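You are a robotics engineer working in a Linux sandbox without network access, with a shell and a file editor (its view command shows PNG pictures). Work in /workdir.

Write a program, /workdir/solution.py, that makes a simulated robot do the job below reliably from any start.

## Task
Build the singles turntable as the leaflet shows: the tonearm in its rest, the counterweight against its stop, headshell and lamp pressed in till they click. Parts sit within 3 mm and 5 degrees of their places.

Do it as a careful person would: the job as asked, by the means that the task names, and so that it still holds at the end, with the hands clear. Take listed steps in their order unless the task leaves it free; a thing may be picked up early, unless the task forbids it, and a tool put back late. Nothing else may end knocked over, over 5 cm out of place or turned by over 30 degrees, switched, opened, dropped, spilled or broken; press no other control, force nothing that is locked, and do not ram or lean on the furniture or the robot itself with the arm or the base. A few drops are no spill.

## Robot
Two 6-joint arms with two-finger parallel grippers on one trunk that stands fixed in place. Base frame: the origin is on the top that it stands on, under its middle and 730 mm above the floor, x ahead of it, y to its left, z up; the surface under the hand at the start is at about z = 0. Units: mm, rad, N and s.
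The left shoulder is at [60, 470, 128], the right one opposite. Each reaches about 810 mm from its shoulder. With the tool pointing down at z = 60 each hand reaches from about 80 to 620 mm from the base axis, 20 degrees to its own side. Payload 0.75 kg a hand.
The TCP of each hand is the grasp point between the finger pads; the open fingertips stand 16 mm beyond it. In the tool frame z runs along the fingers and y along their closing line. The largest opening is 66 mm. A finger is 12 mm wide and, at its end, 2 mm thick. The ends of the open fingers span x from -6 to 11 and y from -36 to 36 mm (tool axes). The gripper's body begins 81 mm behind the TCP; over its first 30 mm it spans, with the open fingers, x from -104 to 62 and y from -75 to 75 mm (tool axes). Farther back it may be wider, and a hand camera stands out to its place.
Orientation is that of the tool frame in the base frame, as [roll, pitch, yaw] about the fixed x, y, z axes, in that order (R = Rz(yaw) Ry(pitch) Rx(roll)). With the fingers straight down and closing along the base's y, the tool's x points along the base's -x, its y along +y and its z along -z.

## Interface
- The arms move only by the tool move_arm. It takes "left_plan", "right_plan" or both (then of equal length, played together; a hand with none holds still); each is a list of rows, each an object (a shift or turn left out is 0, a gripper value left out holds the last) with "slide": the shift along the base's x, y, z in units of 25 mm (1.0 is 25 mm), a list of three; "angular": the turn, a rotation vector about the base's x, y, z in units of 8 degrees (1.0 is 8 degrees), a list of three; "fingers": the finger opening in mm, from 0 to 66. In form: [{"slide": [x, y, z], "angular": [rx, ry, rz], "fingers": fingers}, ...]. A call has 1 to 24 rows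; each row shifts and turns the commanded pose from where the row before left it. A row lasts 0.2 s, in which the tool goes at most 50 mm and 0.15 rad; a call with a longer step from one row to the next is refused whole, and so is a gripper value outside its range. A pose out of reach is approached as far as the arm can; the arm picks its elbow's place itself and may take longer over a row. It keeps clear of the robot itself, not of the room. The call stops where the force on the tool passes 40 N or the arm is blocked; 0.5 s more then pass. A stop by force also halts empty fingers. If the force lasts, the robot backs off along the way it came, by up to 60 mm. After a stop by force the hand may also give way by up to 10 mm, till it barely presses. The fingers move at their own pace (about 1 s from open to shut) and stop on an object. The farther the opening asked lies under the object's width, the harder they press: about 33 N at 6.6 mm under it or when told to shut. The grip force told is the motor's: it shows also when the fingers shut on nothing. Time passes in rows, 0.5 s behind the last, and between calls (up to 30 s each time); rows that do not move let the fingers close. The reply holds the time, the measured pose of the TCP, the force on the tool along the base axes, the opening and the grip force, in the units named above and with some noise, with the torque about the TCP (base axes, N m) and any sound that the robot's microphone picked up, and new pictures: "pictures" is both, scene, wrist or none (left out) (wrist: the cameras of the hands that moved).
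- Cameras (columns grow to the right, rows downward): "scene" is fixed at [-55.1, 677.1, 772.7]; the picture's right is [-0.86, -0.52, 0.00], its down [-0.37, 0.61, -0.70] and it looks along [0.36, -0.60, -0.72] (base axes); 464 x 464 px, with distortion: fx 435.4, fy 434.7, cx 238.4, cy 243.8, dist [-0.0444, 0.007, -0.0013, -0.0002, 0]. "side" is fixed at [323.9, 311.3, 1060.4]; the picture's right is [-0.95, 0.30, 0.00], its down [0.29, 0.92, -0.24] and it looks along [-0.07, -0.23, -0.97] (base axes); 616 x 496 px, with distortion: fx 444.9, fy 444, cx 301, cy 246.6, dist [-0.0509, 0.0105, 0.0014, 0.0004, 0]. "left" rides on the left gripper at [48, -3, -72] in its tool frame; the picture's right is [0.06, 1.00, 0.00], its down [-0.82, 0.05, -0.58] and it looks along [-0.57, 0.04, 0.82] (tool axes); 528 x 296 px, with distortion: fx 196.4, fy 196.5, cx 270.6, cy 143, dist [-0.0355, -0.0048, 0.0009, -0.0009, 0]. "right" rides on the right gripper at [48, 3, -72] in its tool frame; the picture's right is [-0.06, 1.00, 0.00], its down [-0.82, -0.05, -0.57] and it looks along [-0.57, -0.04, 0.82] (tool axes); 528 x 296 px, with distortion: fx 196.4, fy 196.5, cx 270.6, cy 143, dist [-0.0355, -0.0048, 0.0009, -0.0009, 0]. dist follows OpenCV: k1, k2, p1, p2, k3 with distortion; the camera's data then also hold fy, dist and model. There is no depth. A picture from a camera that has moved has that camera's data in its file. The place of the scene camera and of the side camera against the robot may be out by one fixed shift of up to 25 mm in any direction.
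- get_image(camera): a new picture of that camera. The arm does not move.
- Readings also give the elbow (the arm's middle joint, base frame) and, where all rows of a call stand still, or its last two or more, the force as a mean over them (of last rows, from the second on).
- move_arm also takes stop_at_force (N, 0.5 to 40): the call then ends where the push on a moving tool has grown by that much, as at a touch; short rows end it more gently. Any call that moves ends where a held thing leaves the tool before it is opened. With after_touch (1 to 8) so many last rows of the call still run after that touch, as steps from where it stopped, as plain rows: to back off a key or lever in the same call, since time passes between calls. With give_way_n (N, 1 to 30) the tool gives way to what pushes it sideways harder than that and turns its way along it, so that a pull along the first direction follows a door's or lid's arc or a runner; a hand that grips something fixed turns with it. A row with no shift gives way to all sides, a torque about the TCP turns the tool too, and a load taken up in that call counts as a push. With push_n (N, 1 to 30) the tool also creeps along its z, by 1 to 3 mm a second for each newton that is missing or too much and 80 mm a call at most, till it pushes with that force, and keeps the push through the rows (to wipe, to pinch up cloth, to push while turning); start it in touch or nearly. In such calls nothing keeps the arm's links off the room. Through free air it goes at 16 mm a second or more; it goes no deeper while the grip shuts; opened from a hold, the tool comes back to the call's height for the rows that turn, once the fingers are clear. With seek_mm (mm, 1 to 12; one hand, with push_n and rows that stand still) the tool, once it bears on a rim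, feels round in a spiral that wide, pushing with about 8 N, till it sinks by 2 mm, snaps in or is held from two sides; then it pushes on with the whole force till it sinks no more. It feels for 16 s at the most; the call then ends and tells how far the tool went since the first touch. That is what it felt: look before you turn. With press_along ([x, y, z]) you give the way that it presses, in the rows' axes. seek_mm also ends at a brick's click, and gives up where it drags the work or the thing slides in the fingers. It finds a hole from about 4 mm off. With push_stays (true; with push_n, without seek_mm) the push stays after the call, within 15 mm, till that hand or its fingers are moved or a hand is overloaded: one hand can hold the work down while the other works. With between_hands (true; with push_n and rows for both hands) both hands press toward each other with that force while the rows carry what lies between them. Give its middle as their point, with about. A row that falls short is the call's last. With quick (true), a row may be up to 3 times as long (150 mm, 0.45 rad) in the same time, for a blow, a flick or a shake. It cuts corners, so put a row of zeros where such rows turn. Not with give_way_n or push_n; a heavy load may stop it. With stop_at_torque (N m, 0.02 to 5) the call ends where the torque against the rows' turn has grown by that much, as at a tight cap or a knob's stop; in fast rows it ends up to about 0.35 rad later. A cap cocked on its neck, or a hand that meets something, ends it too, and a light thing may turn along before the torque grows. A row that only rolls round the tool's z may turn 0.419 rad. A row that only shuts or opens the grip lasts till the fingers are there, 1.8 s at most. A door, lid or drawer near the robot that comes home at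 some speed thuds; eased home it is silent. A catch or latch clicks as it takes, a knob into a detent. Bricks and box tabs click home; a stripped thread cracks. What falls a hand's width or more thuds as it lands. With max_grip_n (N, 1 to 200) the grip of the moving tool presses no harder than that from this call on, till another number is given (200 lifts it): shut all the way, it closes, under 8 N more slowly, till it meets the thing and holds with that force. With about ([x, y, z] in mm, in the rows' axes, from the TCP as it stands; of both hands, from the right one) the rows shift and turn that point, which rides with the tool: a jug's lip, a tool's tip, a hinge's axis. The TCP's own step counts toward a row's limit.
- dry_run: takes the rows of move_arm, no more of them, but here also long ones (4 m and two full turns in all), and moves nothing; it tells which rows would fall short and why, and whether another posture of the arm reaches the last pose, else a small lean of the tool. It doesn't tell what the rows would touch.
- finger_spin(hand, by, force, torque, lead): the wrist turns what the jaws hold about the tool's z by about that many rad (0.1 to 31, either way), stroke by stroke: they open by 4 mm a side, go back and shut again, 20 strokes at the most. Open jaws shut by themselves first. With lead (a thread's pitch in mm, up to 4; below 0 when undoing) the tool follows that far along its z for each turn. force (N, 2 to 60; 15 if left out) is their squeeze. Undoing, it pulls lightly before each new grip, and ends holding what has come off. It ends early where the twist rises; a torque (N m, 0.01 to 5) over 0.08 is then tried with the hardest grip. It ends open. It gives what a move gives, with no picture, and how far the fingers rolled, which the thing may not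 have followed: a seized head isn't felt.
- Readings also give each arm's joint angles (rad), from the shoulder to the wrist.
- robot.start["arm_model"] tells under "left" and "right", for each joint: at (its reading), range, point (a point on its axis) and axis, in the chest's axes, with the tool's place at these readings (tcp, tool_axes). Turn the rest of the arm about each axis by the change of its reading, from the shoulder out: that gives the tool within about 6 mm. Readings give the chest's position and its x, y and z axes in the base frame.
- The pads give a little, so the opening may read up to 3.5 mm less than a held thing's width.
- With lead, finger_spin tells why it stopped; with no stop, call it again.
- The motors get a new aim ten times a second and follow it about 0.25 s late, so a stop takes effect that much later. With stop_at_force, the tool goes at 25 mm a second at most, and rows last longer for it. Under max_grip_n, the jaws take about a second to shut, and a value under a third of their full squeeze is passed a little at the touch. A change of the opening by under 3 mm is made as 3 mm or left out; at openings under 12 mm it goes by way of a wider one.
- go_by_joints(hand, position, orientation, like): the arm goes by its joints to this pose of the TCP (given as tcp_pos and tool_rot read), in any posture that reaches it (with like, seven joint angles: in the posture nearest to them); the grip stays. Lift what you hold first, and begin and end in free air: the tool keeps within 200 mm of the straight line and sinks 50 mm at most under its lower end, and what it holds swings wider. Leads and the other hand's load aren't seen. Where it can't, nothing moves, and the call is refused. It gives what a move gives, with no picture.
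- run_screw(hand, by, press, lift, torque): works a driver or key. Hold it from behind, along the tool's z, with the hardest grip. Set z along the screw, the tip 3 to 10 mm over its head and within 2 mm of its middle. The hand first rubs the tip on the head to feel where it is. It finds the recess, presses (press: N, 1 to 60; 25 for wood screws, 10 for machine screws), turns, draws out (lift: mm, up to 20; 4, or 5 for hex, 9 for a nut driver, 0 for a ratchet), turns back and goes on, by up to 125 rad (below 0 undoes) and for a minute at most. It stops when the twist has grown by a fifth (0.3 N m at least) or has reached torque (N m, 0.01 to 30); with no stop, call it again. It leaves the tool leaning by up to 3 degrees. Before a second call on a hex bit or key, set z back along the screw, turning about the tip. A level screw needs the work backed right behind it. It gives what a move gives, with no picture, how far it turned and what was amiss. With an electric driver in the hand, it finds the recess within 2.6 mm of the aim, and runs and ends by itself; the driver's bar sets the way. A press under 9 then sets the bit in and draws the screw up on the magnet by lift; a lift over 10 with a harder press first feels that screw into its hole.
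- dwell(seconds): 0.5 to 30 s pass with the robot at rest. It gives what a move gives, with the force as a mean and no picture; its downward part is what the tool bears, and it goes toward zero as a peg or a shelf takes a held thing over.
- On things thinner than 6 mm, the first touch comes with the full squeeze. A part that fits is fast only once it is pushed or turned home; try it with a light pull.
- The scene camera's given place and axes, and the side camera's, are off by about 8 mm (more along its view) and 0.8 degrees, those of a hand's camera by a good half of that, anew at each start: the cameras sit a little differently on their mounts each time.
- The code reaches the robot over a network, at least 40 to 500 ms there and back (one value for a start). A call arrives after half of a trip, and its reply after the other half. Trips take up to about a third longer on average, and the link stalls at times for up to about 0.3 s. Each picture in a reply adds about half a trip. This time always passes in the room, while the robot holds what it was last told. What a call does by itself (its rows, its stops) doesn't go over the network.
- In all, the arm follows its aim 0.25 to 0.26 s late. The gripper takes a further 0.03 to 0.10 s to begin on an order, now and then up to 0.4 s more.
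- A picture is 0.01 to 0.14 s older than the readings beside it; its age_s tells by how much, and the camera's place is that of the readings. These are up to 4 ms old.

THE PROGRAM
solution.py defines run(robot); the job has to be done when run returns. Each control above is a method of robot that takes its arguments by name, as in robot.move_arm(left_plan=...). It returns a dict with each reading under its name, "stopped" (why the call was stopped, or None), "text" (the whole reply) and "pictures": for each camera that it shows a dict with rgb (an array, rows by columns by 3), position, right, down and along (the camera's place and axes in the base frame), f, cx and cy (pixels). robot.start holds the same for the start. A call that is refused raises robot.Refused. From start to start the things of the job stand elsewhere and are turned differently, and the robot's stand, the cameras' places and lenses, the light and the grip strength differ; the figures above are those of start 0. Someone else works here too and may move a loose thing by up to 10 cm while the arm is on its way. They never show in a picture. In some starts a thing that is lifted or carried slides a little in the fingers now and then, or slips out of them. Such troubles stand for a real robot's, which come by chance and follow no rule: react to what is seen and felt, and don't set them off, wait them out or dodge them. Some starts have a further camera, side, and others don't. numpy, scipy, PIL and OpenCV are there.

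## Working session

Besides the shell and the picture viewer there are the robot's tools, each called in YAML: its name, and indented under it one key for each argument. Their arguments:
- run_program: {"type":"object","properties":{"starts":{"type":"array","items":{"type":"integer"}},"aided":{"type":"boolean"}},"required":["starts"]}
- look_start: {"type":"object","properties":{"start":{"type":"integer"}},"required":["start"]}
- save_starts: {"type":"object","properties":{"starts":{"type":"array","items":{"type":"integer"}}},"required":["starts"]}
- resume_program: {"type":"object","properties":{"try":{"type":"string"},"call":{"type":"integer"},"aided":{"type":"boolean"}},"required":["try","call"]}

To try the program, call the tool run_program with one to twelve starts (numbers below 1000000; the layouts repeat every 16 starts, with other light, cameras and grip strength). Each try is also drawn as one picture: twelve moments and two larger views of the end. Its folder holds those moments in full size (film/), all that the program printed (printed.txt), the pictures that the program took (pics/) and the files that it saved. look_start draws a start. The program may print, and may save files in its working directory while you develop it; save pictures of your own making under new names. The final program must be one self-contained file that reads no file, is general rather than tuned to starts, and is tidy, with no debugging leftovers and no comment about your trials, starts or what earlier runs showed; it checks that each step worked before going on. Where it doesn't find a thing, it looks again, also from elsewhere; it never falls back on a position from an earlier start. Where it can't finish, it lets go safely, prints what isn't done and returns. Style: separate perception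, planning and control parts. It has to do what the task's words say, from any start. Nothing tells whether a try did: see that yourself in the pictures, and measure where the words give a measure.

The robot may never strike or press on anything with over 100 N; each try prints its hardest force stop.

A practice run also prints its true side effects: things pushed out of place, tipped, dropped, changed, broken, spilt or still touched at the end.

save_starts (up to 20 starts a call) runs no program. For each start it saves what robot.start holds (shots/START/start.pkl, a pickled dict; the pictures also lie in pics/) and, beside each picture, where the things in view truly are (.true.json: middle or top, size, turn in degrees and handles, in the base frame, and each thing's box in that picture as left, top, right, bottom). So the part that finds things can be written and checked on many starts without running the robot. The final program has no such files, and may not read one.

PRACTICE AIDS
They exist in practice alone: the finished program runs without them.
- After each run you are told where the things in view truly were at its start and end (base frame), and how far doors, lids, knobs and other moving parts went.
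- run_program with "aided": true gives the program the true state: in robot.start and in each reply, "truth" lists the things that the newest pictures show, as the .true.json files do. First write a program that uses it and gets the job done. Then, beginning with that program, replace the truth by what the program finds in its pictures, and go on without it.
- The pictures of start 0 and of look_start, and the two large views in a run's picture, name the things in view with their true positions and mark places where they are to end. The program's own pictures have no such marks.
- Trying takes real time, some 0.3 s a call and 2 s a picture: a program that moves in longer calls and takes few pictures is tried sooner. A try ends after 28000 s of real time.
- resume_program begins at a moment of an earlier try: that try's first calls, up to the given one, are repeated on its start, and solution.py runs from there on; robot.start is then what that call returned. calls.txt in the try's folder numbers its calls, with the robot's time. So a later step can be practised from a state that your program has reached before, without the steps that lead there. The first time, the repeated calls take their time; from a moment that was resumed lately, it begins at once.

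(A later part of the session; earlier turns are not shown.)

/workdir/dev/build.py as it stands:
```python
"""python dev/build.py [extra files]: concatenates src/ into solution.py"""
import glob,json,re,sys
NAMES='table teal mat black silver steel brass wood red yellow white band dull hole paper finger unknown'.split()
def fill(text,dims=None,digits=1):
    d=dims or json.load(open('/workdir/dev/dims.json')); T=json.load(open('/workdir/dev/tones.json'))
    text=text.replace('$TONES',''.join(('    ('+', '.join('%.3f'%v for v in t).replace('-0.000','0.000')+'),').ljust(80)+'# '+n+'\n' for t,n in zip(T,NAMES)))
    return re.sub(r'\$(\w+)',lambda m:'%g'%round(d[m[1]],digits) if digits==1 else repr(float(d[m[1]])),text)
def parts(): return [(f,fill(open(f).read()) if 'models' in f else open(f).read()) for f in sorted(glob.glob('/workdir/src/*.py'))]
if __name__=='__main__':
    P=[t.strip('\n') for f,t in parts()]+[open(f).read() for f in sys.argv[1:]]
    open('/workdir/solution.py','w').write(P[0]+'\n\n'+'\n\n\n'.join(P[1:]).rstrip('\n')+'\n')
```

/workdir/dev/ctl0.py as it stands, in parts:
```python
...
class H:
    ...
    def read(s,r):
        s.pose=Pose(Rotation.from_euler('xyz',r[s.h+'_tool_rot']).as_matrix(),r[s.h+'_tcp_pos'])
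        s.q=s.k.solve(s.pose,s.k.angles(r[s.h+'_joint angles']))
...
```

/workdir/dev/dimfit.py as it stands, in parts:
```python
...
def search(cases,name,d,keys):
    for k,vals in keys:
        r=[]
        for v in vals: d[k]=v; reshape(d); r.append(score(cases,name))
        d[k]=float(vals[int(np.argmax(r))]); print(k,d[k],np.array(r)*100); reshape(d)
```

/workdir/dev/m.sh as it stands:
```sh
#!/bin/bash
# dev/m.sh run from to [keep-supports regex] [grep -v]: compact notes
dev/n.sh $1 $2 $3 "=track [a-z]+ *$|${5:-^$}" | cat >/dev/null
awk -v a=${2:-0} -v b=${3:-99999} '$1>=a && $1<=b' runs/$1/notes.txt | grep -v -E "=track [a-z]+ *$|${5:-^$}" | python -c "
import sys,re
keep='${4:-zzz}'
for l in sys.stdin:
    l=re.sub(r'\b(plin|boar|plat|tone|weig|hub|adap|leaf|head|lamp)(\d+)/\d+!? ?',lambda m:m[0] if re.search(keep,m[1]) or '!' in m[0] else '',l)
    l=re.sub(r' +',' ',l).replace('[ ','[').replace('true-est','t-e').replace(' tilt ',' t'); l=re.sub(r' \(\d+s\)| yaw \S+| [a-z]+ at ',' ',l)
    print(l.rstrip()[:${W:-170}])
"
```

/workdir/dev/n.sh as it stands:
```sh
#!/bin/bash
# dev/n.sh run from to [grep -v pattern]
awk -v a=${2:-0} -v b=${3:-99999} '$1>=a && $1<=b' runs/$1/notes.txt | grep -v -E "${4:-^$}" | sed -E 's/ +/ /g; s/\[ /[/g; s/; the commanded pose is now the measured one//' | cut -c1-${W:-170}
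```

```bash
cd /workdir && export OMP_NUM_THREADS=1 OPENBLAS_NUM_THREADS=1 && python dev/build.py dev/trace.py && python -c "import solution" && cat > dev/lint.py <<'E'
import ast,builtins,sys,re
src=open(sys.argv[1] if len(sys.argv)>1 else '/workdir/solution.py').read(); T=ast.parse(src)
import symtable
top=symtable.symtable(src,'s','exec'); G={s.get_name() for s in top.get_symbols() if s.is_assigned() or s.is_imported() or s.is_namespace()}
def walk(t):
    for s in t.get_symbols():
        if s.is_global() and s.is_referenced() and s.get_name() not in G and not hasattr(builtins,s.get_name()): print('undefined',s.get_name(),'in',t.get_name())
        if t.get_type()=='function' and s.is_local() and not s.is_referenced() and not s.get_name().startswith(('_','.')) and s.get_name()!='self' and not any(s.get_name() in [x.get_name() for x in c.get_symbols()] for c in t.get_children()): print('unused local',s.get_name(),'in',t.get_name())
    for c in t.get_children(): walk(c)
walk(top)
words=re.findall(r'\w+',src)
from collections import Counter
C=Counter(words)
for n in ast.walk(T):
    if isinstance(n,(ast.FunctionDef,ast.ClassDef)) and C[n.name]<2 and not n.name.startswith('__'): print('unused',n.name)
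for g in G:
    if C[g]<2: print('unused global',g)
attrs={n.attr for n in ast.walk(T) if isinstance(n,ast.Attribute) and isinstance(n.ctx,ast.Store)}|{n.name for n in ast.walk(T) if isinstance(n,ast.FunctionDef)}|{t.id for c in ast.walk(T) if isinstance(c,ast.ClassDef) for n in c.body for t in ast.walk(n) if isinstance(t,ast.Name) and isinstance(t.ctx,ast.Store)}
for n in ast.walk(T):
    if isinstance(n,ast.Attribute) and isinstance(n.ctx,ast.Load) and n.attr not in attrs and re.search(r'(self|world|motion|arms|scout|part|planner|picture)$',ast.unparse(n.value)): print('attr?',ast.unparse(n),n.lineno)
print('longest line',max(map(len,src.split('\n'))))
E
python dev/build.py >/dev/null; python dev/lint.py; python dev/build.py dev/trace.py
```

```text
unused local eye in outline
unused local points in distance
unused local y in genexpr
unused local tool in finger_parts
unused local opening in finger_parts
unused local first in _search
unused local second in _search
unused local parent in children
unused local without in standing
unused local without in scene
unused local otherwise in __init__
unused local most in __init__
unused local blur in rate
unused local shown in judge
unused local without in observe
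unused local mate in seats
unused local without in clearance
unused local pose in taking
unused local takers in parking
unused local lift in parking
unused local spot in genexpr
unused local others in _free
unused local without in viewpoints
unused local seats in seating_grips
unused local probes in handover
unused local pose in _meeting
unused local leeway in choose_grip
unused local loose in choose_grip
unused local seats in choose_grip
unused local chest in __init__
unused local hand in _rows
unused local start in _rows
unused local end in _rows
unused local hand in _line
unused local target in look_at
unused local distance in look_at
unused local eyes in look_at
unused local pose in grasp
unused run
unused global run
longest line 128
```

run_program:
  starts: [98,100,103,104,105,106,109,111,110,101,99,97]
  aided: true

```text
start 98: the program ran to its end; ended at 785 s after 318 calls; force stops 0; side effects: none; picture: runs/023_start98/film.png
truly, at the start (base frame, mm): spoked platter middle [155.0, 270.0, 12.0], turned -92.0 degrees; spindle hub middle [442.0, -92.0, 39.0], turned 60.0 degrees; tonearm middle [324.0, -465.0, 45.0], turned -84.0 degrees; centre adapter middle [319.0, -230.0, 8.0], turned -167.0 degrees; counterweight middle [369.0, -391.0, 32.0], turned -84.0 degrees; headshell middle [228.0, -405.0, 35.0], turned -84.0 degrees; stylus lamp middle [268.0, -314.0, 23.0], turned -73.0 degrees; parts board middle [299.0, -393.0, 31.0], turned -84.0 degrees; turntable plinth middle [275.0, -50.0, 54.0], turned -90.0 degrees
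truly, at the end (base frame, mm): spoked platter middle [280.0, -9.0, 66.0], turned -75.0 degrees; spindle hub middle [280.0, -10.0, 61.0], turned 45.0 degrees; tonearm middle [307.0, -155.0, 91.0], turned -90.0 degrees; centre adapter middle [280.0, -10.0, 86.0], turned 77.0 degrees; counterweight middle [376.0, -155.0, 101.0], turned -90.0 degrees; headshell middle [203.0, -154.0, 97.0], turned -90.0 degrees; stylus lamp middle [178.0, -85.0, 71.0], turned -178.0 degrees; parts board middle [299.0, -393.0, 31.0], turned -84.0 degrees
Trouble: the tonearm has not gone onto its seat.
The turntable is built.

start 100: the program ran to its end; ended at 831 s after 343 calls; force stops 0; side effects: none; picture: runs/023_start100/film.png
truly, at the start (base frame, mm): spoked platter middle [334.0, 333.0, 12.0], turned -16.0 degrees; spindle hub middle [358.0, -218.0, 55.0], turned 4.0 degrees; tonearm middle [341.0, -366.0, 45.0], turned -98.0 degrees; centre adapter middle [216.0, -185.0, 17.0], turned -43.0 degrees; counterweight middle [402.0, -305.0, 32.0], turned -98.0 degrees; headshell middle [262.0, -285.0, 35.0], turned -98.0 degrees; stylus lamp middle [291.0, -246.0, 24.0], turned -144.0 degrees; turntable plinth middle [275.0, 50.0, 54.0], turned -90.0 degrees; parts board middle [334.0, -290.0, 31.0], turned -98.0 degrees; turntable leaflet middle [615.0, 52.0, 133.0], turned -91.0 degrees
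truly, at the end (base frame, mm): spoked platter middle [280.0, 90.0, 66.0], turned -59.0 degrees; spindle hub middle [280.0, 90.0, 61.0], turned 33.0 degrees; tonearm middle [307.0, -55.0, 91.0], turned -91.0 degrees; centre adapter middle [280.0, 90.0, 86.0], turned -149.0 degrees; counterweight middle [375.0, -56.0, 101.0], turned -91.0 degrees; headshell middle [203.0, -54.0, 97.0], turned -91.0 degrees; stylus lamp middle [178.0, 15.0, 71.0], turned -85.0 degrees; parts board middle [334.0, -290.0, 31.0], turned -98.0 degrees
The turntable is built.

start 103: the program ran to its end; ended at 928 s after 360 calls; force stops 0; side effects: none; picture: runs/023_start103/film.png
truly, at the start (base frame, mm): spoked platter middle [239.0, 385.0, 12.0], turned 81.0 degrees; spindle hub middle [112.0, -300.0, 39.0], turned 65.0 degrees; tonearm middle [302.0, -349.0, 45.0], turned -77.0 degrees; centre adapter middle [391.0, -233.0, 17.0], turned 174.0 degrees; counterweight middle [338.0, -269.0, 32.0], turned -77.0 degrees; headshell middle [200.0, -301.0, 35.0], turned -77.0 degrees; stylus lamp middle [209.0, -175.0, 21.0], turned 106.0 degrees; turntable plinth middle [275.0, 50.0, 54.0], turned -90.0 degrees; parts board middle [268.0, -280.0, 31.0], turned -77.0 degrees; turntable leaflet middle [544.0, 35.0, 133.0], turned -86.0 degrees
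truly, at the end (base frame, mm): spoked platter middle [280.0, 90.0, 66.0], turned 29.0 degrees; spindle hub middle [280.0, 90.0, 61.0], turned -130.0 degrees; tonearm middle [306.0, -55.0, 91.0], turned -90.0 degrees; centre adapter middle [280.0, 89.0, 86.0], turned 119.0 degrees; counterweight middle [375.0, -56.0, 101.0], turned -90.0 degrees; headshell middle [202.0, -54.0, 97.0], turned -90.0 degrees; stylus lamp middle [177.0, 15.0, 71.0], turned -20.0 degrees; parts board middle [268.0, -280.0, 31.0], turned -77.0 degrees
The turntable is built.

start 104: the program ran to its end; ended at 681 s after 291 calls; force stops 0; side effects: none; picture: runs/023_start104/film.png
truly, at the start (base frame, mm): spoked platter middle [348.0, 411.0, 12.0], turned -10.0 degrees; spindle hub middle [168.0, -198.0, 39.0], turned -63.0 degrees; tonearm middle [410.0, -333.0, 45.0], turned -92.0 degrees; centre adapter middle [170.0, -12.0, 8.0], turned 4.0 degrees; counterweight middle [465.0, -266.0, 32.0], turned -92.0 degrees; headshell middle [324.0, -260.0, 35.0], turned -92.0 degrees; stylus lamp middle [361.0, -207.0, 24.0], turned -69.0 degrees; turntable plinth middle [325.0, 50.0, 54.0], turned -90.0 degrees; parts board middle [395.0, -257.0, 31.0], turned -92.0 degrees; turntable leaflet middle [655.0, -49.0, 133.0], turned -86.0 degrees
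truly, at the end (base frame, mm): spoked platter middle [330.0, 90.0, 66.0], turned -45.0 degrees; spindle hub middle [330.0, 90.0, 61.0], turned 86.0 degrees; tonearm middle [357.0, -55.0, 91.0], turned -90.0 degrees; centre adapter middle [330.0, 90.0, 86.0], turned -27.0 degrees; counterweight middle [426.0, -55.0, 101.0], turned -90.0 degrees; headshell middle [253.0, -54.0, 97.0], turned -90.0 degrees; stylus lamp middle [228.0, 15.0, 71.0], turned -160.0 degrees; parts board middle [395.0, -258.0, 31.0], turned -92.0 degrees
The turntable is built.

start 105: the program ran to its end; ended at 763 s after 332 calls; force stops 0; side effects: none; picture: runs/023_start105/film.png
truly, at the start (base frame, mm): spoked platter middle [238.0, 302.0, 12.0], turned 58.0 degrees; spindle hub middle [402.0, -424.0, 39.0], turned -104.0 degrees; tonearm middle [278.0, -386.0, 45.0], turned -106.0 degrees; centre adapter middle [418.0, -308.0, 17.0], turned -22.0 degrees; counterweight middle [347.0, -334.0, 32.0], turned -106.0 degrees; headshell middle [211.0, -295.0, 35.0], turned -106.0 degrees; stylus lamp middle [311.0, -168.0, 7.0], turned -47.0 degrees; turntable plinth middle [275.0, 0.0, 54.0], turned -90.0 degrees; parts board middle [281.0, -309.0, 31.0], turned -106.0 degrees; turntable leaflet middle [585.0, 59.0, 133.0], turned -92.0 degrees
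truly, at the end (base frame, mm): spoked platter middle [280.0, 40.0, 66.0], turned 31.0 degrees; spindle hub middle [280.0, 40.0, 61.0], turned -47.0 degrees; tonearm middle [307.0, -105.0, 91.0], turned -90.0 degrees; centre adapter middle [280.0, 40.0, 86.0], turned 45.0 degrees; counterweight middle [376.0, -105.0, 101.0], turned -90.0 degrees; headshell middle [203.0, -104.0, 97.0], turned -90.0 degrees; stylus lamp middle [178.0, -35.0, 71.0], turned 154.0 degrees; parts board middle [281.0, -309.0, 31.0], turned -105.0 degrees
The turntable is built.

start 106: the program ran to its end; ended at 950 s after 357 calls; force stops 0; side effects: none; picture: runs/023_start106/film.png
truly, at the start (base frame, mm): spoked platter middle [330.0, 376.0, 12.0], turned 8.0 degrees; spindle hub middle [364.0, -175.0, 36.0], turned -68.0 degrees; tonearm middle [267.0, -314.0, 45.0], turned -90.0 degrees; centre adapter middle [69.0, -117.0, 8.0], turned -46.0 degrees; counterweight middle [319.0, -245.0, 32.0], turned -90.0 degrees; headshell middle [177.0, -244.0, 35.0], turned -90.0 degrees; stylus lamp middle [214.0, -169.0, 23.0], turned -11.0 degrees; turntable plinth middle [225.0, 100.0, 54.0], turned -90.0 degrees; turntable leaflet middle [557.0, 130.0, 133.0], turned -87.0 degrees; parts board middle [249.0, -239.0, 31.0], turned -90.0 degrees
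truly, at the end (base frame, mm): spoked platter middle [230.0, 140.0, 66.0], turned -60.0 degrees; spindle hub middle [230.0, 140.0, 61.0], turned -177.0 degrees; tonearm middle [257.0, -5.0, 91.0], turned -90.0 degrees; centre adapter middle [230.0, 140.0, 86.0], turned -151.0 degrees; counterweight middle [326.0, -5.0, 101.0], turned -90.0 degrees; headshell middle [153.0, -6.0, 97.0], turned -90.0 degrees; stylus lamp middle [128.0, 65.0, 71.0], turned 148.0 degrees; parts board middle [249.0, -239.0, 31.0], turned -90.0 degrees; turntable plinth middle [225.0, 100.0, 54.0], turned -90.0 degrees
Trouble: the lamp or its seat has shifted.
Trouble: the lamp has not gone onto its seat.
The turntable is built.

start 109: the program ran to its end; ended at 713 s after 291 calls; force stops 0; side effects: none; picture: runs/023_start109/film.png
truly, at the start (base frame, mm): spoked platter middle [224.0, 260.0, 12.0], turned -115.0 degrees; spindle hub middle [336.0, -559.0, 39.0], turned 90.0 degrees; tonearm middle [342.0, -480.0, 45.0], turned -90.0 degrees; centre adapter middle [173.0, -313.0, 8.0], turned 59.0 degrees; counterweight middle [395.0, -411.0, 32.0], turned -90.0 degrees; headshell middle [254.0, -410.0, 35.0], turned -90.0 degrees; stylus lamp middle [308.0, -396.0, 24.0], turned -31.0 degrees; parts board middle [325.0, -405.0, 31.0], turned -90.0 degrees; turntable plinth middle [325.0, -100.0, 54.0], turned -90.0 degrees
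truly, at the end (base frame, mm): spoked platter middle [330.0, -60.0, 66.0], turned -150.0 degrees; spindle hub middle [330.0, -60.0, 61.0], turned 151.0 degrees; tonearm middle [358.0, -205.0, 91.0], turned -90.0 degrees; centre adapter middle [330.0, -60.0, 86.0], turned 89.0 degrees; counterweight middle [426.0, -205.0, 101.0], turned -90.0 degrees; headshell middle [254.0, -206.0, 97.0], turned -90.0 degrees; stylus lamp middle [228.0, -135.0, 71.0], turned -172.0 degrees; parts board middle [325.0, -405.0, 31.0], turned -90.0 degrees; turntable plinth middle [325.0, -100.0, 54.0], turned -90.0 degrees
Trouble: the lamp has not gone onto its seat.
The turntable is built.

start 111: the program ran to its end; ended at 1132 s after 405 calls; force stops 0; side effects: none; picture: runs/023_start111/film.png
truly, at the start (base frame, mm): spoked platter middle [283.0, 293.0, 12.0], turned 164.0 degrees; spindle hub middle [329.0, -243.0, 41.0], turned -152.0 degrees; tonearm middle [364.0, -416.0, 45.0], turned -77.0 degrees; centre adapter middle [440.0, -224.0, 16.0], turned -149.0 degrees; counterweight middle [400.0, -337.0, 32.0], turned -77.0 degrees; headshell middle [262.0, -368.0, 35.0], turned -77.0 degrees; stylus lamp middle [216.0, -240.0, 7.0], turned -49.0 degrees; turntable plinth middle [275.0, 0.0, 54.0], turned -90.0 degrees; turntable leaflet middle [570.0, 80.0, 133.0], turned -82.0 degrees; parts board middle [330.0, -347.0, 31.0], turned -77.0 degrees
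truly, at the end (base frame, mm): spoked platter middle [280.0, 41.0, 66.0], turned 120.0 degrees; spindle hub middle [280.0, 40.0, 61.0], turned 77.0 degrees; tonearm middle [307.0, -105.0, 91.0], turned -90.0 degrees; centre adapter middle [280.0, 40.0, 86.0], turned -120.0 degrees; counterweight middle [376.0, -105.0, 101.0], turned -90.0 degrees; headshell middle [203.0, -104.0, 97.0], turned -90.0 degrees; stylus lamp middle [178.0, -35.0, 71.0], turned 71.0 degrees; parts board middle [330.0, -347.0, 31.0], turned -77.0 degrees
The turntable is built.

start 110: the program ran to its end; ended at 842 s after 333 calls; force stops 0; side effects: none; picture: runs/023_start110/film.png
truly, at the start (base frame, mm): spoked platter middle [339.0, 394.0, 12.0], turned -47.0 degrees; spindle hub middle [510.0, -81.0, 25.0], turned 108.0 degrees; tonearm middle [428.0, -276.0, 45.0], turned -70.0 degrees; centre adapter middle [401.0, -343.0, 8.0], turned 102.0 degrees; counterweight middle [454.0, -193.0, 32.0], turned -70.0 degrees; headshell middle [321.0, -240.0, 35.0], turned -70.0 degrees; stylus lamp middle [358.0, -125.0, 24.0], turned -46.0 degrees; turntable plinth middle [325.0, 100.0, 54.0], turned -90.0 degrees; parts board middle [386.0, -211.0, 31.0], turned -70.0 degrees; turntable leaflet middle [670.0, 112.0, 133.0], turned -89.0 degrees
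truly, at the end (base frame, mm): spoked platter middle [330.0, 140.0, 66.0], turned -45.0 degrees; spindle hub middle [330.0, 140.0, 61.0], turned -125.0 degrees; tonearm middle [357.0, -5.0, 91.0], turned -90.0 degrees; centre adapter middle [330.0, 140.0, 86.0], turned 45.0 degrees; counterweight middle [426.0, -5.0, 101.0], turned 90.0 degrees; headshell middle [253.0, -4.0, 97.0], turned -90.0 degrees; stylus lamp middle [228.0, 65.0, 71.0], turned 128.0 degrees; parts board middle [386.0, -211.0, 31.0], turned -70.0 degrees; turntable plinth middle [325.0, 100.0, 54.0], turned -90.0 degrees
The turntable is built.

start 101: the program ran to its end; ended at 666 s after 269 calls; force stops 0; side effects: none; picture: runs/023_start101/film.png
truly, at the start (base frame, mm): spoked platter middle [289.0, 458.0, 12.0], turned -6.0 degrees; spindle hub middle [164.0, -204.0, 39.0], turned -75.0 degrees; tonearm middle [427.0, -312.0, 45.0], turned -79.0 degrees; centre adapter middle [282.0, -331.0, 18.0], turned -10.0 degrees; counterweight middle [466.0, -234.0, 32.0], turned -79.0 degrees; headshell middle [327.0, -260.0, 35.0], turned -79.0 degrees; stylus lamp middle [352.0, -197.0, 24.0], turned 23.0 degrees; turntable plinth middle [325.0, 100.0, 54.0], turned -90.0 degrees; parts board middle [396.0, -241.0, 31.0], turned -79.0 degrees; turntable leaflet middle [605.0, 133.0, 133.0], turned -95.0 degrees
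truly, at the end (base frame, mm): spoked platter middle [330.0, 140.0, 66.0], turned -46.0 degrees; spindle hub middle [330.0, 140.0, 61.0], turned 88.0 degrees; tonearm middle [357.0, -5.0, 91.0], turned -90.0 degrees; centre adapter middle [330.0, 140.0, 86.0], turned -136.0 degrees; counterweight middle [426.0, -5.0, 101.0], turned 90.0 degrees; headshell middle [253.0, -4.0, 97.0], turned -90.0 degrees; stylus lamp middle [228.0, 65.0, 71.0], turned -143.0 degrees; parts board middle [396.0, -241.0, 31.0], turned -79.0 degrees; turntable plinth middle [325.0, 100.0, 54.0], turned -90.0 degrees
The turntable is built.

start 99: the program ran to its end; ended at 705 s after 293 calls; force stops 0; side effects: none; picture: runs/023_start99/film.png
truly, at the start (base frame, mm): spoked platter middle [247.0, 395.0, 12.0], turned -104.0 degrees; spindle hub middle [495.0, 38.0, 39.0], turned -77.0 degrees; tonearm middle [333.0, -307.0, 45.0], turned -86.0 degrees; centre adapter middle [482.0, -122.0, 8.0], turned -91.0 degrees; counterweight middle [381.0, -234.0, 32.0], turned -86.0 degrees; headshell middle [240.0, -243.0, 35.0], turned -86.0 degrees; stylus lamp middle [270.0, -79.0, 8.0], turned -171.0 degrees; turntable plinth middle [325.0, 100.0, 54.0], turned -90.0 degrees; parts board middle [311.0, -233.0, 31.0], turned -86.0 degrees; turntable leaflet middle [664.0, 54.0, 133.0], turned -92.0 degrees
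truly, at the end (base frame, mm): spoked platter middle [330.0, 141.0, 66.0], turned -136.0 degrees; spindle hub middle [330.0, 140.0, 61.0], turned -95.0 degrees; tonearm middle [358.0, -5.0, 91.0], turned -90.0 degrees; centre adapter middle [330.0, 141.0, 86.0], turned -60.0 degrees; counterweight middle [427.0, -5.0, 101.0], turned 90.0 degrees; headshell middle [254.0, -4.0, 97.0], turned -90.0 degrees; stylus lamp middle [228.0, 65.0, 71.0], turned -30.0 degrees; parts board middle [311.0, -233.0, 31.0], turned -86.0 degrees; turntable plinth middle [325.0, 100.0, 54.0], turned -90.0 degrees
The turntable is built.

start 97: the program ran to its end; ended at 760 s after 342 calls; force stops 0; side effects: none; picture: runs/023_start97/film.png
truly, at the start (base frame, mm): spoked platter middle [295.0, 387.0, 12.0], turned -83.0 degrees; spindle hub middle [89.0, -98.0, 39.0], turned 179.0 degrees; tonearm middle [242.0, -280.0, 45.0], turned -90.0 degrees; centre adapter middle [237.0, -346.0, 8.0], turned -163.0 degrees; counterweight middle [295.0, -211.0, 32.0], turned -90.0 degrees; headshell middle [154.0, -210.0, 35.0], turned -90.0 degrees; stylus lamp middle [206.0, -124.0, 24.0], turned -90.0 degrees; turntable plinth middle [225.0, 100.0, 54.0], turned -90.0 degrees; turntable leaflet middle [537.0, 23.0, 133.0], turned -83.0 degrees; parts board middle [225.0, -205.0, 31.0], turned -90.0 degrees
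truly, at the end (base frame, mm): spoked platter middle [230.0, 141.0, 66.0], turned -150.0 degrees; spindle hub middle [230.0, 140.0, 61.0], turned -119.0 degrees; tonearm middle [257.0, -5.0, 91.0], turned -90.0 degrees; centre adapter middle [230.0, 140.0, 86.0], turned 153.0 degrees; counterweight middle [327.0, -5.0, 101.0], turned -90.0 degrees; headshell middle [153.0, -6.0, 97.0], turned -90.0 degrees; stylus lamp middle [128.0, 65.0, 71.0], turned -67.0 degrees; parts board middle [225.0, -205.0, 31.0], turned -90.0 degrees; turntable plinth middle [225.0, 100.0, 54.0], turned -90.0 degrees
The turntable is built.
```

```bash
cd /workdir; cp -r src dev/src_023; for s in 97 98 99 100 101 103 104 105 106 109 110 111; do echo "-- $s"; grep -E "=advance|=seek.*weight|=glide|=release weight" runs/023_start$s/notes.txt | sed 's/  */ /g' | cut -c1-110 | tr '\n' '|'; echo; done; W=150 dev/m.sh 023_start98 150 200 'tone' 'plinth|=track' | head -30
```

```text
-- 97
 174 =advance right aside 2.1 short 0.4 tilt 0.4 F[6.9, 6.1, -4.7] 18s| 175 =glide weight aside 1.5 short 0.7 tilt 1.2 | 178 =release weight aside 0.1 short 1.0 tilt 0.1 |
-- 98
 215 =advance right aside 2.0 short 0.8 tilt 0.6 F[16.4, 13.1, -2.7] 18s| 216 =glide weight aside 0.8 short 1.2 tilt 0.6 | 219 =release weight aside 0.2 short 0.7 tilt 0.1 |
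-- 99
 175 =advance right aside 0.4 short 0.9 tilt 0.5 F[16.2, 15.8, -1.6] 16s| 176 =glide weight aside 0.8 short 1.1 tilt 1.2 | 179 =release weight aside 0.1 short 0.3 tilt 0.1 |
-- 100
 178 =advance right aside 1.6 short 27.3 tilt 0.7 F[15.9, 17.5, -0.8] | 182 =advance right aside 0.9 short 1.0 tilt 0.5 F[15.5, 16.9, -0.7] 6s| 183 =glide weight aside 0.7 short 0.8 tilt 0.5 | 186 =release weight aside 0.0 short 0.8 tilt 0.0 |
-- 101
 186 =advance right aside 0.8 short 0.1 tilt 0.2 F[13.4, 14.9, -0.5] 14s| 187 =glide weight aside 0.4 short 0.2 tilt 1.1 | 190 =release weight aside 0.0 short -0.0 tilt 0.2 |
-- 103
 174 =advance right aside 1.1 short 27.4 tilt 0.6 F[17.3, 16.4, 0.4] | 178 =advance right aside 1.7 short 0.8 tilt 0.3 F[15.2, 16.4, -0.3] 6s| 179 =glide weight aside 0.5 short 0.6 tilt 0.5 | 182 =release weight aside 0.1 short 0.8 tilt 0.1 |
-- 104
 169 =advance right aside 0.8 short 0.7 tilt 0.3 F[17.0, 13.5, -1.2] 16s| 170 =glide weight aside 0.8 short 1.0 tilt 2.3 | 173 =release weight aside 0.1 short 0.8 tilt 0.0 |
-- 105
 171 =advance right aside 1.5 short 0.0 tilt 0.7 F[14.6, 13.3, -3.0] 16s| 172 =glide weight aside 0.6 short 1.2 tilt 0.6 | 175 =release weight aside 0.2 short 0.7 tilt 0.1 |
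-- 106
 169 =advance right aside 0.9 short 0.6 tilt 0.6 F[10.7, 10.7, -1.8] 16s| 170 =glide weight aside 1.2 short 0.7 tilt 1.8 | 173 =release weight aside 0.1 short 0.9 tilt 0.0 |
-- 109
 179 =advance right aside 1.0 short -0.3 tilt 0.5 F[14.4, 8.1, -0.8] 14s| 180 =glide weight aside 0.4 short 0.8 tilt 0.9 | 183 =release weight aside 0.1 short 0.8 tilt 0.1 |
-- 110
 200 =advance right aside 0.2 short 0.8 tilt 0.2 F[15.0, 16.3, -0.9] 12s| 201 =glide weight aside 0.9 short 1.2 tilt 0.7 | 204 =release weight aside 0.2 short 0.5 tilt 0.3 |
-- 111
 173 =advance right aside 2.4 short 27.3 tilt 0.7 F[14.7, 12.4, -0.8] | 177 =advance right aside 1.4 short 0.7 tilt 0.5 F[10.6, 10.7, 0.1] 7s| 178 =glide weight aside 0.9 short 0.8 tilt 0.7 | 181 =release weight aside 0.2 short 0.6 tilt 0.0 |
 150 =look right tone69/168 | held [2.2 -0. 24. ] ax [-0.2 0.4 -57.3] gap 25.2 | [323.6 -463.8 90.1] t0.6 t-e [0.4 -1.2 -1.1] t90
 150 =take tonearm [323.6 -463.8 90.1] t0.6 t-e [0.4 -1.2 -1.1] t90
 150 =make_ready tonearm <right w25.8 d4 lean0 op44 c0.0>
 150 present tonearm
 152 =look right tone71/159 | held [2.3 -0. 24. ] ax [-0.5 0.4 -57.3] gap 25.2 | [304.8 -153.8 130.7] t0.5 t-e [2.2 -2.2 -1.7] t90
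 154 =look right tone71/163 | held [2.3 -0.1 24. ] ax [-0.6 0.4 -57.3] gap 25.2 | [305.7 -152.7 122.3] t0.5 t-e [2.3 -2.3 -1.3] t90
 157 =home_in right 0.89 9s
 157 =present tonearm aside 0.8 short 22.1 t0.2
 157 insert tonearm
 159 =press right 4N aside 0.8 short 19.5 t0.3 gap 25.2 7s
 160 >> row 1 (right hand): it sank and bears again, or is held from two sides the right tool went since the first touch: [0.3, -0.7, -8.7]
 161 =seek right 8N aside 0.7 short 9.3 t1.3 gap 24.9 12s
 162 =look right tone70/150 | held [4.5 -0.1 22.9] ax [-8.6 0.6 -56.7] gap 24.9 | [306.8 -154.3 108. ] t7.4 t-e [2.2 -2.7 -2. ] t84
 162 UNABLE insert tonearm : the tonearm has not gone onto its seat
 163 =withdraw tonearm aside 5.8 short 33.5 t7.6 5s
 163 fit tonearm
 166 =look left
 168 =look left
 168 =make_ready tonearm <right w25.8 d4 lean9 op44 c0.2>
 168 present tonearm
 172 =look right tone73/156 | held [4.5 -0.1 22.8] ax [-8.3 0.5 -56.7] gap 24.9 | [307.1 -152.8 130.4] t0.5 t-e [2.9 -2.2 -2.4] t91
 172 look_across tonearm
 175 =look left tone36/84 8s
 177 =look_across tonearm [309.6 -151. 132.8] t2.5 t-e [1.4 -2. -3.8] t92
 179 =look right tone72/154 | held [4.5 -0.1 22.8] ax [-8.7 0.5 -56.6] gap 24.9 | [306.2 -152.5 119.4] t2.1 t-e [1.8 -2.5 -2.4] t94
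 181 =home_in right 0.63 7s
 181 =present tonearm aside 0.6 short 22.2 t0.2
 181 insert tonearm
 183 =press right 4N aside 1.5 short 5.8 t0.4 gap 24.9 9s
 184 =look right tone69/141 | held [5.3 -0.2 22.3] ax [-12. 0.9 -56. ] gap 24.9 | [305.5 -153.2 100.5] t3.7 t-e [2.5 -2.8 -2.5] t88
```

```bash
cd /workdir && W=160 dev/m.sh 023_start106 262 335 'lamp' 'plinth|=track' | head -60; echo; W=160 dev/m.sh 023_start109 215 262 'lamp' 'plinth|=track' | head -40
```

```text
 262 =home_in left 0.74 10s
 262 =present lamp aside 0.7 short 13.1 t0.2
 262 insert lamp
 264 =press left 4N aside 2.4 short 10.8 t0.6 gap 13.4 8s
 265 >> row 1 (left hand): it sank and bears again, or is held from two sides the left tool went since the first touch: [-13.0, 1.0, -24.0]
 266 =seek left 8N aside 13.7 short -13.0 t2.2 gap 13.4 25s
 267 =look left hub21/19! lamp74/128 | held [-23.2 0.1 22.2] ax [54.8 -0.1 -16.8] gap 13.4 | [115.9 64.3 62.3] t38.2 t-e [-4.9 1.7 -3.3] t38
 267 UNABLE insert lamp : the lamp has not gone onto its seat
 268 =withdraw lamp aside 29.5 short 24.4 t38.2 6s
 268 fit lamp
 273 =look right
 276 =look right lamp74/21
 276 put_down lamp
 282 =press left 4N aside 270.7 short -61.5 t90.0 gap 13.4 5s
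 284 =put_down lamp [397.5 -0.8 6.7] t90.0 t-e [-4.5 2.8 0.3] t90
 284 locate lamp
 287 =look left
 290 =look left
 290 =sight lamp [m84 s0.68/159 o0.7] [m82 s0.67/161 o0.7] [m52 s0.54/168 o0.5]
 290 =locate lamp [397.9 -1.8 7.3] t89.7 t-e [-4.9 3.8 -0.3] t90
 290 take lamp
 290 =choose_grip lamp <left w14 d13 lean30 op32 c3.9> 16s
 290 grasp lamp
 293 =look left lamp62/84
 295 =look left lamp60/108
 296 =home_in left 1.10
 297 =grasp lamp [-21.2 0. 24. ] gap 13.4
 299 =look left lamp71/133 | held [-19.8 0.2 22.6] ax [49.5 -0.3 -28.9] gap 13.4 | [398.1 0.6 54.4] t89.5 t-e [-7.1 1.4 -1.4] t90
 299 =take lamp [398.1 0.6 54.4] t89.5 t-e [-7.1 1.4 -1.4] t90
 299 =make_ready lamp <left w14 d13 lean60 op32 c10.9> 94s
 299 present lamp
 302 =look left lamp67/93 | held [-6.5 0.1 35. ] ax [31.9 -0.3 -47.6] gap 13.4 | [137. 57.7 101.3] t26.1 t-e [-9. 6.3 -6.3] t1
 302 look_across lamp
 305 =look right lamp69/72
 307 =look_across lamp [132.7 61.2 94.2] t2.6 t-e [-4.7 3.8 -3.2] t2
 309 =look left lamp57/133 | held [-20.8 0.1 23.6] ax [50. 0.1 -27.9] gap 13.4 | [131.4 63.9 91.9] t0.7 t-e [-4.4 1.1 -1.9] t1
 311 =look left lamp57/131 | held [-20.5 0.1 23.1] ax [50. -0. -28.1] gap 13.4 | [133.1 63.6 92.1] t0.3 t-e [-4.1 1.4 -2.1] t1
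 312 =home_in left 0.64
 312 =present lamp aside 0.3 short 11.8 t0.3
 312 insert lamp
 314 =press left 4N aside 0.5 short 10.4 t0.1 gap 13.4 7s
 315 >> row 1 (left hand): it sank and bears again, or is held from two sides the left tool went since the first touch: [-0.3, 0.4, -8.5]
 316 =seek left 8N aside 1.4 short 2.4 t1.8 gap 13.4 14s
 317 =look left hub23/22! lamp62/135 | held [-21.3 0.1 20.9] ax [51.9 -0. -24.2] gap 13.4 | [132.7 63. 74.3] t2.7 t-e [-4.7 1. -2.3] t2
 318 =push left 6N off [0.1 0.2 0.1] [-0.2 0.3 0.4] F[0.9, -0.1, 5.4] aside 1.4 short 2.7 t2.8 8s
 319 =push left 9N off [-0. 0.2 -0.3] [0.1 0. -0.1] F[-1.0, 0.1, 7.3] aside 1.5 short 2.4 t2.8 5s
 320 =push left 12N off [-0.1 0.3 -0.1] [0.4 -0.2 -0.2] F[1.8, -0.1, 9.7] aside 1.6 short 2.3 t2.8
 321 =insert lamp aside 1.4 short 2.8 t2.7
 321 release lamp
 324 =look left lamp71/80
 324 =release lamp aside 0.1 short 2.1 t0.3
 324 =sits lamp False aside 0.1 short 2.1 t0.3 [133.2 63.1 73.8] t0.3 t-e [-5.2 1.9 -1.8] t0
 324 poke lamp
 327 =look left lamp73/65
 330 =look left lamp72/67
 334 =home_in left 0.44 8s

 215 =look right
 218 =look right
 218 =sight lamp [m136 s0.79/150 o1.7] [m136 s0.80/148 o1.7] [m135 s0.79/151 o1.7]
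 218 =locate lamp [310.2 -392.1 23.7] t90.4 t-e [-1.2 -2.9 0.3] t90
 218 =sits lamp False aside 293.1 short -44.4 t90.5 [310.2 -392.1 23.7] t90.4 t-e [-1.2 -2.9 0.3] t90
 218 take lamp
 218 =choose_grip lamp <right w14 d13 lean40 op32 c5.1> 6s
 218 grasp lamp
 222 =look right lamp77/85
 224 =look right lamp81/97
 225 =home_in right 0.83
 226 =grasp lamp [21.7 0. 30.6] gap 13.6
 228 =look right lamp79/106 | held [21.9 0.6 30.5] ax [-44.4 -1.2 -36.2] gap 13.6 | [310.8 -392.8 68.1] t90.7 t-e [-0.8 -3.2 -1.1] t90
 228 =take lamp [310.8 -392.8 68.1] t90.7 t-e [-0.8 -3.2 -1.1] t90
 228 =make_ready lamp <right w14 d13 lean51 op32 c5.9>
 228 present lamp
 231 =look right lamp50/104 | held [23. 0. 31.3] ax [-47.1 -0.5 -32.6] gap 13.6 | [229.4 -133.6 97.8] t4.6 t-e [-1.4 -2.4 0.2] t1  7s
 231 look_across lamp
 231 =look_across lamp [229.4 -133.6 97.8] t4.6 t-e [-1.4 -2.4 0.2] t1
 233 =look right lamp45/97 | held [21.7 -0.7 33.5] ax [-46.8 0.7 -33. ] gap 13.6 | [229.9 -133.2 91. ] t1.2 t-e [-2.9 -0.8 1. ] t5  6s
 235 =look right lamp45/95 | held [21.7 -0.9 33.5] ax [-47.4 1. -32.2] gap 13.6 | [230.6 -130.9 89.9] t1.2 t-e [-2.6 -0.1 1.1] t5  7s
 236 =home_in right 0.63
 236 =present lamp aside 0.5 short 12.3 t0.4
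 236 insert lamp
 238 =press right 4N aside 0.9 short 9.0 t0.3 gap 13.6 8s
 239 >> row 1 (right hand): it sank and bears again, or is held from two sides the right tool went since the first touch: [-15.0, 0.7, -19.9]
 240 =seek right 8N aside 15.8 short -11.0 t0.7 gap 13.6 33s
 241 =look right lamp58/90 | held [17. -1. 26.] ax [-51.6 1.1 -25. ] gap 13.6 | [213.2 -130. 68.8] t8.3 t-e [-2.2 -0. -0.8] t21  8s
 241 UNABLE insert lamp : the lamp has not gone onto its seat
 242 =withdraw lamp aside 17.1 short 22.1 t7.9
 242 fit lamp
 247 =look left
 250 =look left
 250 =make_ready lamp <right w14 d13 lean64 op32 c13.7>
 250 present lamp
 255 =look right lamp65/95 | held [17.2 -1.3 24.8] ax [-52.4 1.5 -23.1] gap 13.6 | [228.6 -131.9 101.1] t2.2 t-e [-4.6 -3.1 -2.1] t13
 255 look_across lamp
 258 =look left lamp69/53
 260 =look_across lamp [224.6 -133.5 96.3] t12.3 t-e [-0.6 -3.5 -0.3] t13
 262 =look right lamp54/109 | held [20.6 -0.8 18.2] ax [-55.7 0.8 -13.3] gap 13.6 | [229.6 -130.1 91.7] t0.9 t-e [-1.6 -2.9 -1.7] t1
```

```bash
cd /workdir && ls && wc -l src/*.py && cat dev/cfg.json && ls runs | tail -20
```

```text
dev
pics
runs
shots
solution.py
src
start0
tab.py
    19 src/00_head.py
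   310 src/10_geometry.py
    68 src/15_linkage.py
   167 src/20_models.py
   196 src/30_camera.py
   286 src/35_world.py
   316 src/40_find.py
   553 src/50_plan.py
   244 src/60_control.py
   481 src/70_job.py
  2640 total
{}
022_start12
022_start14
022_start2
022_start3
022_start5
022_start6
022_start8
022_start9
023_start100
023_start101
023_start103
023_start104
023_start105
023_start106
023_start109
023_start110
023_start111
023_start97
023_start98
023_start99
```

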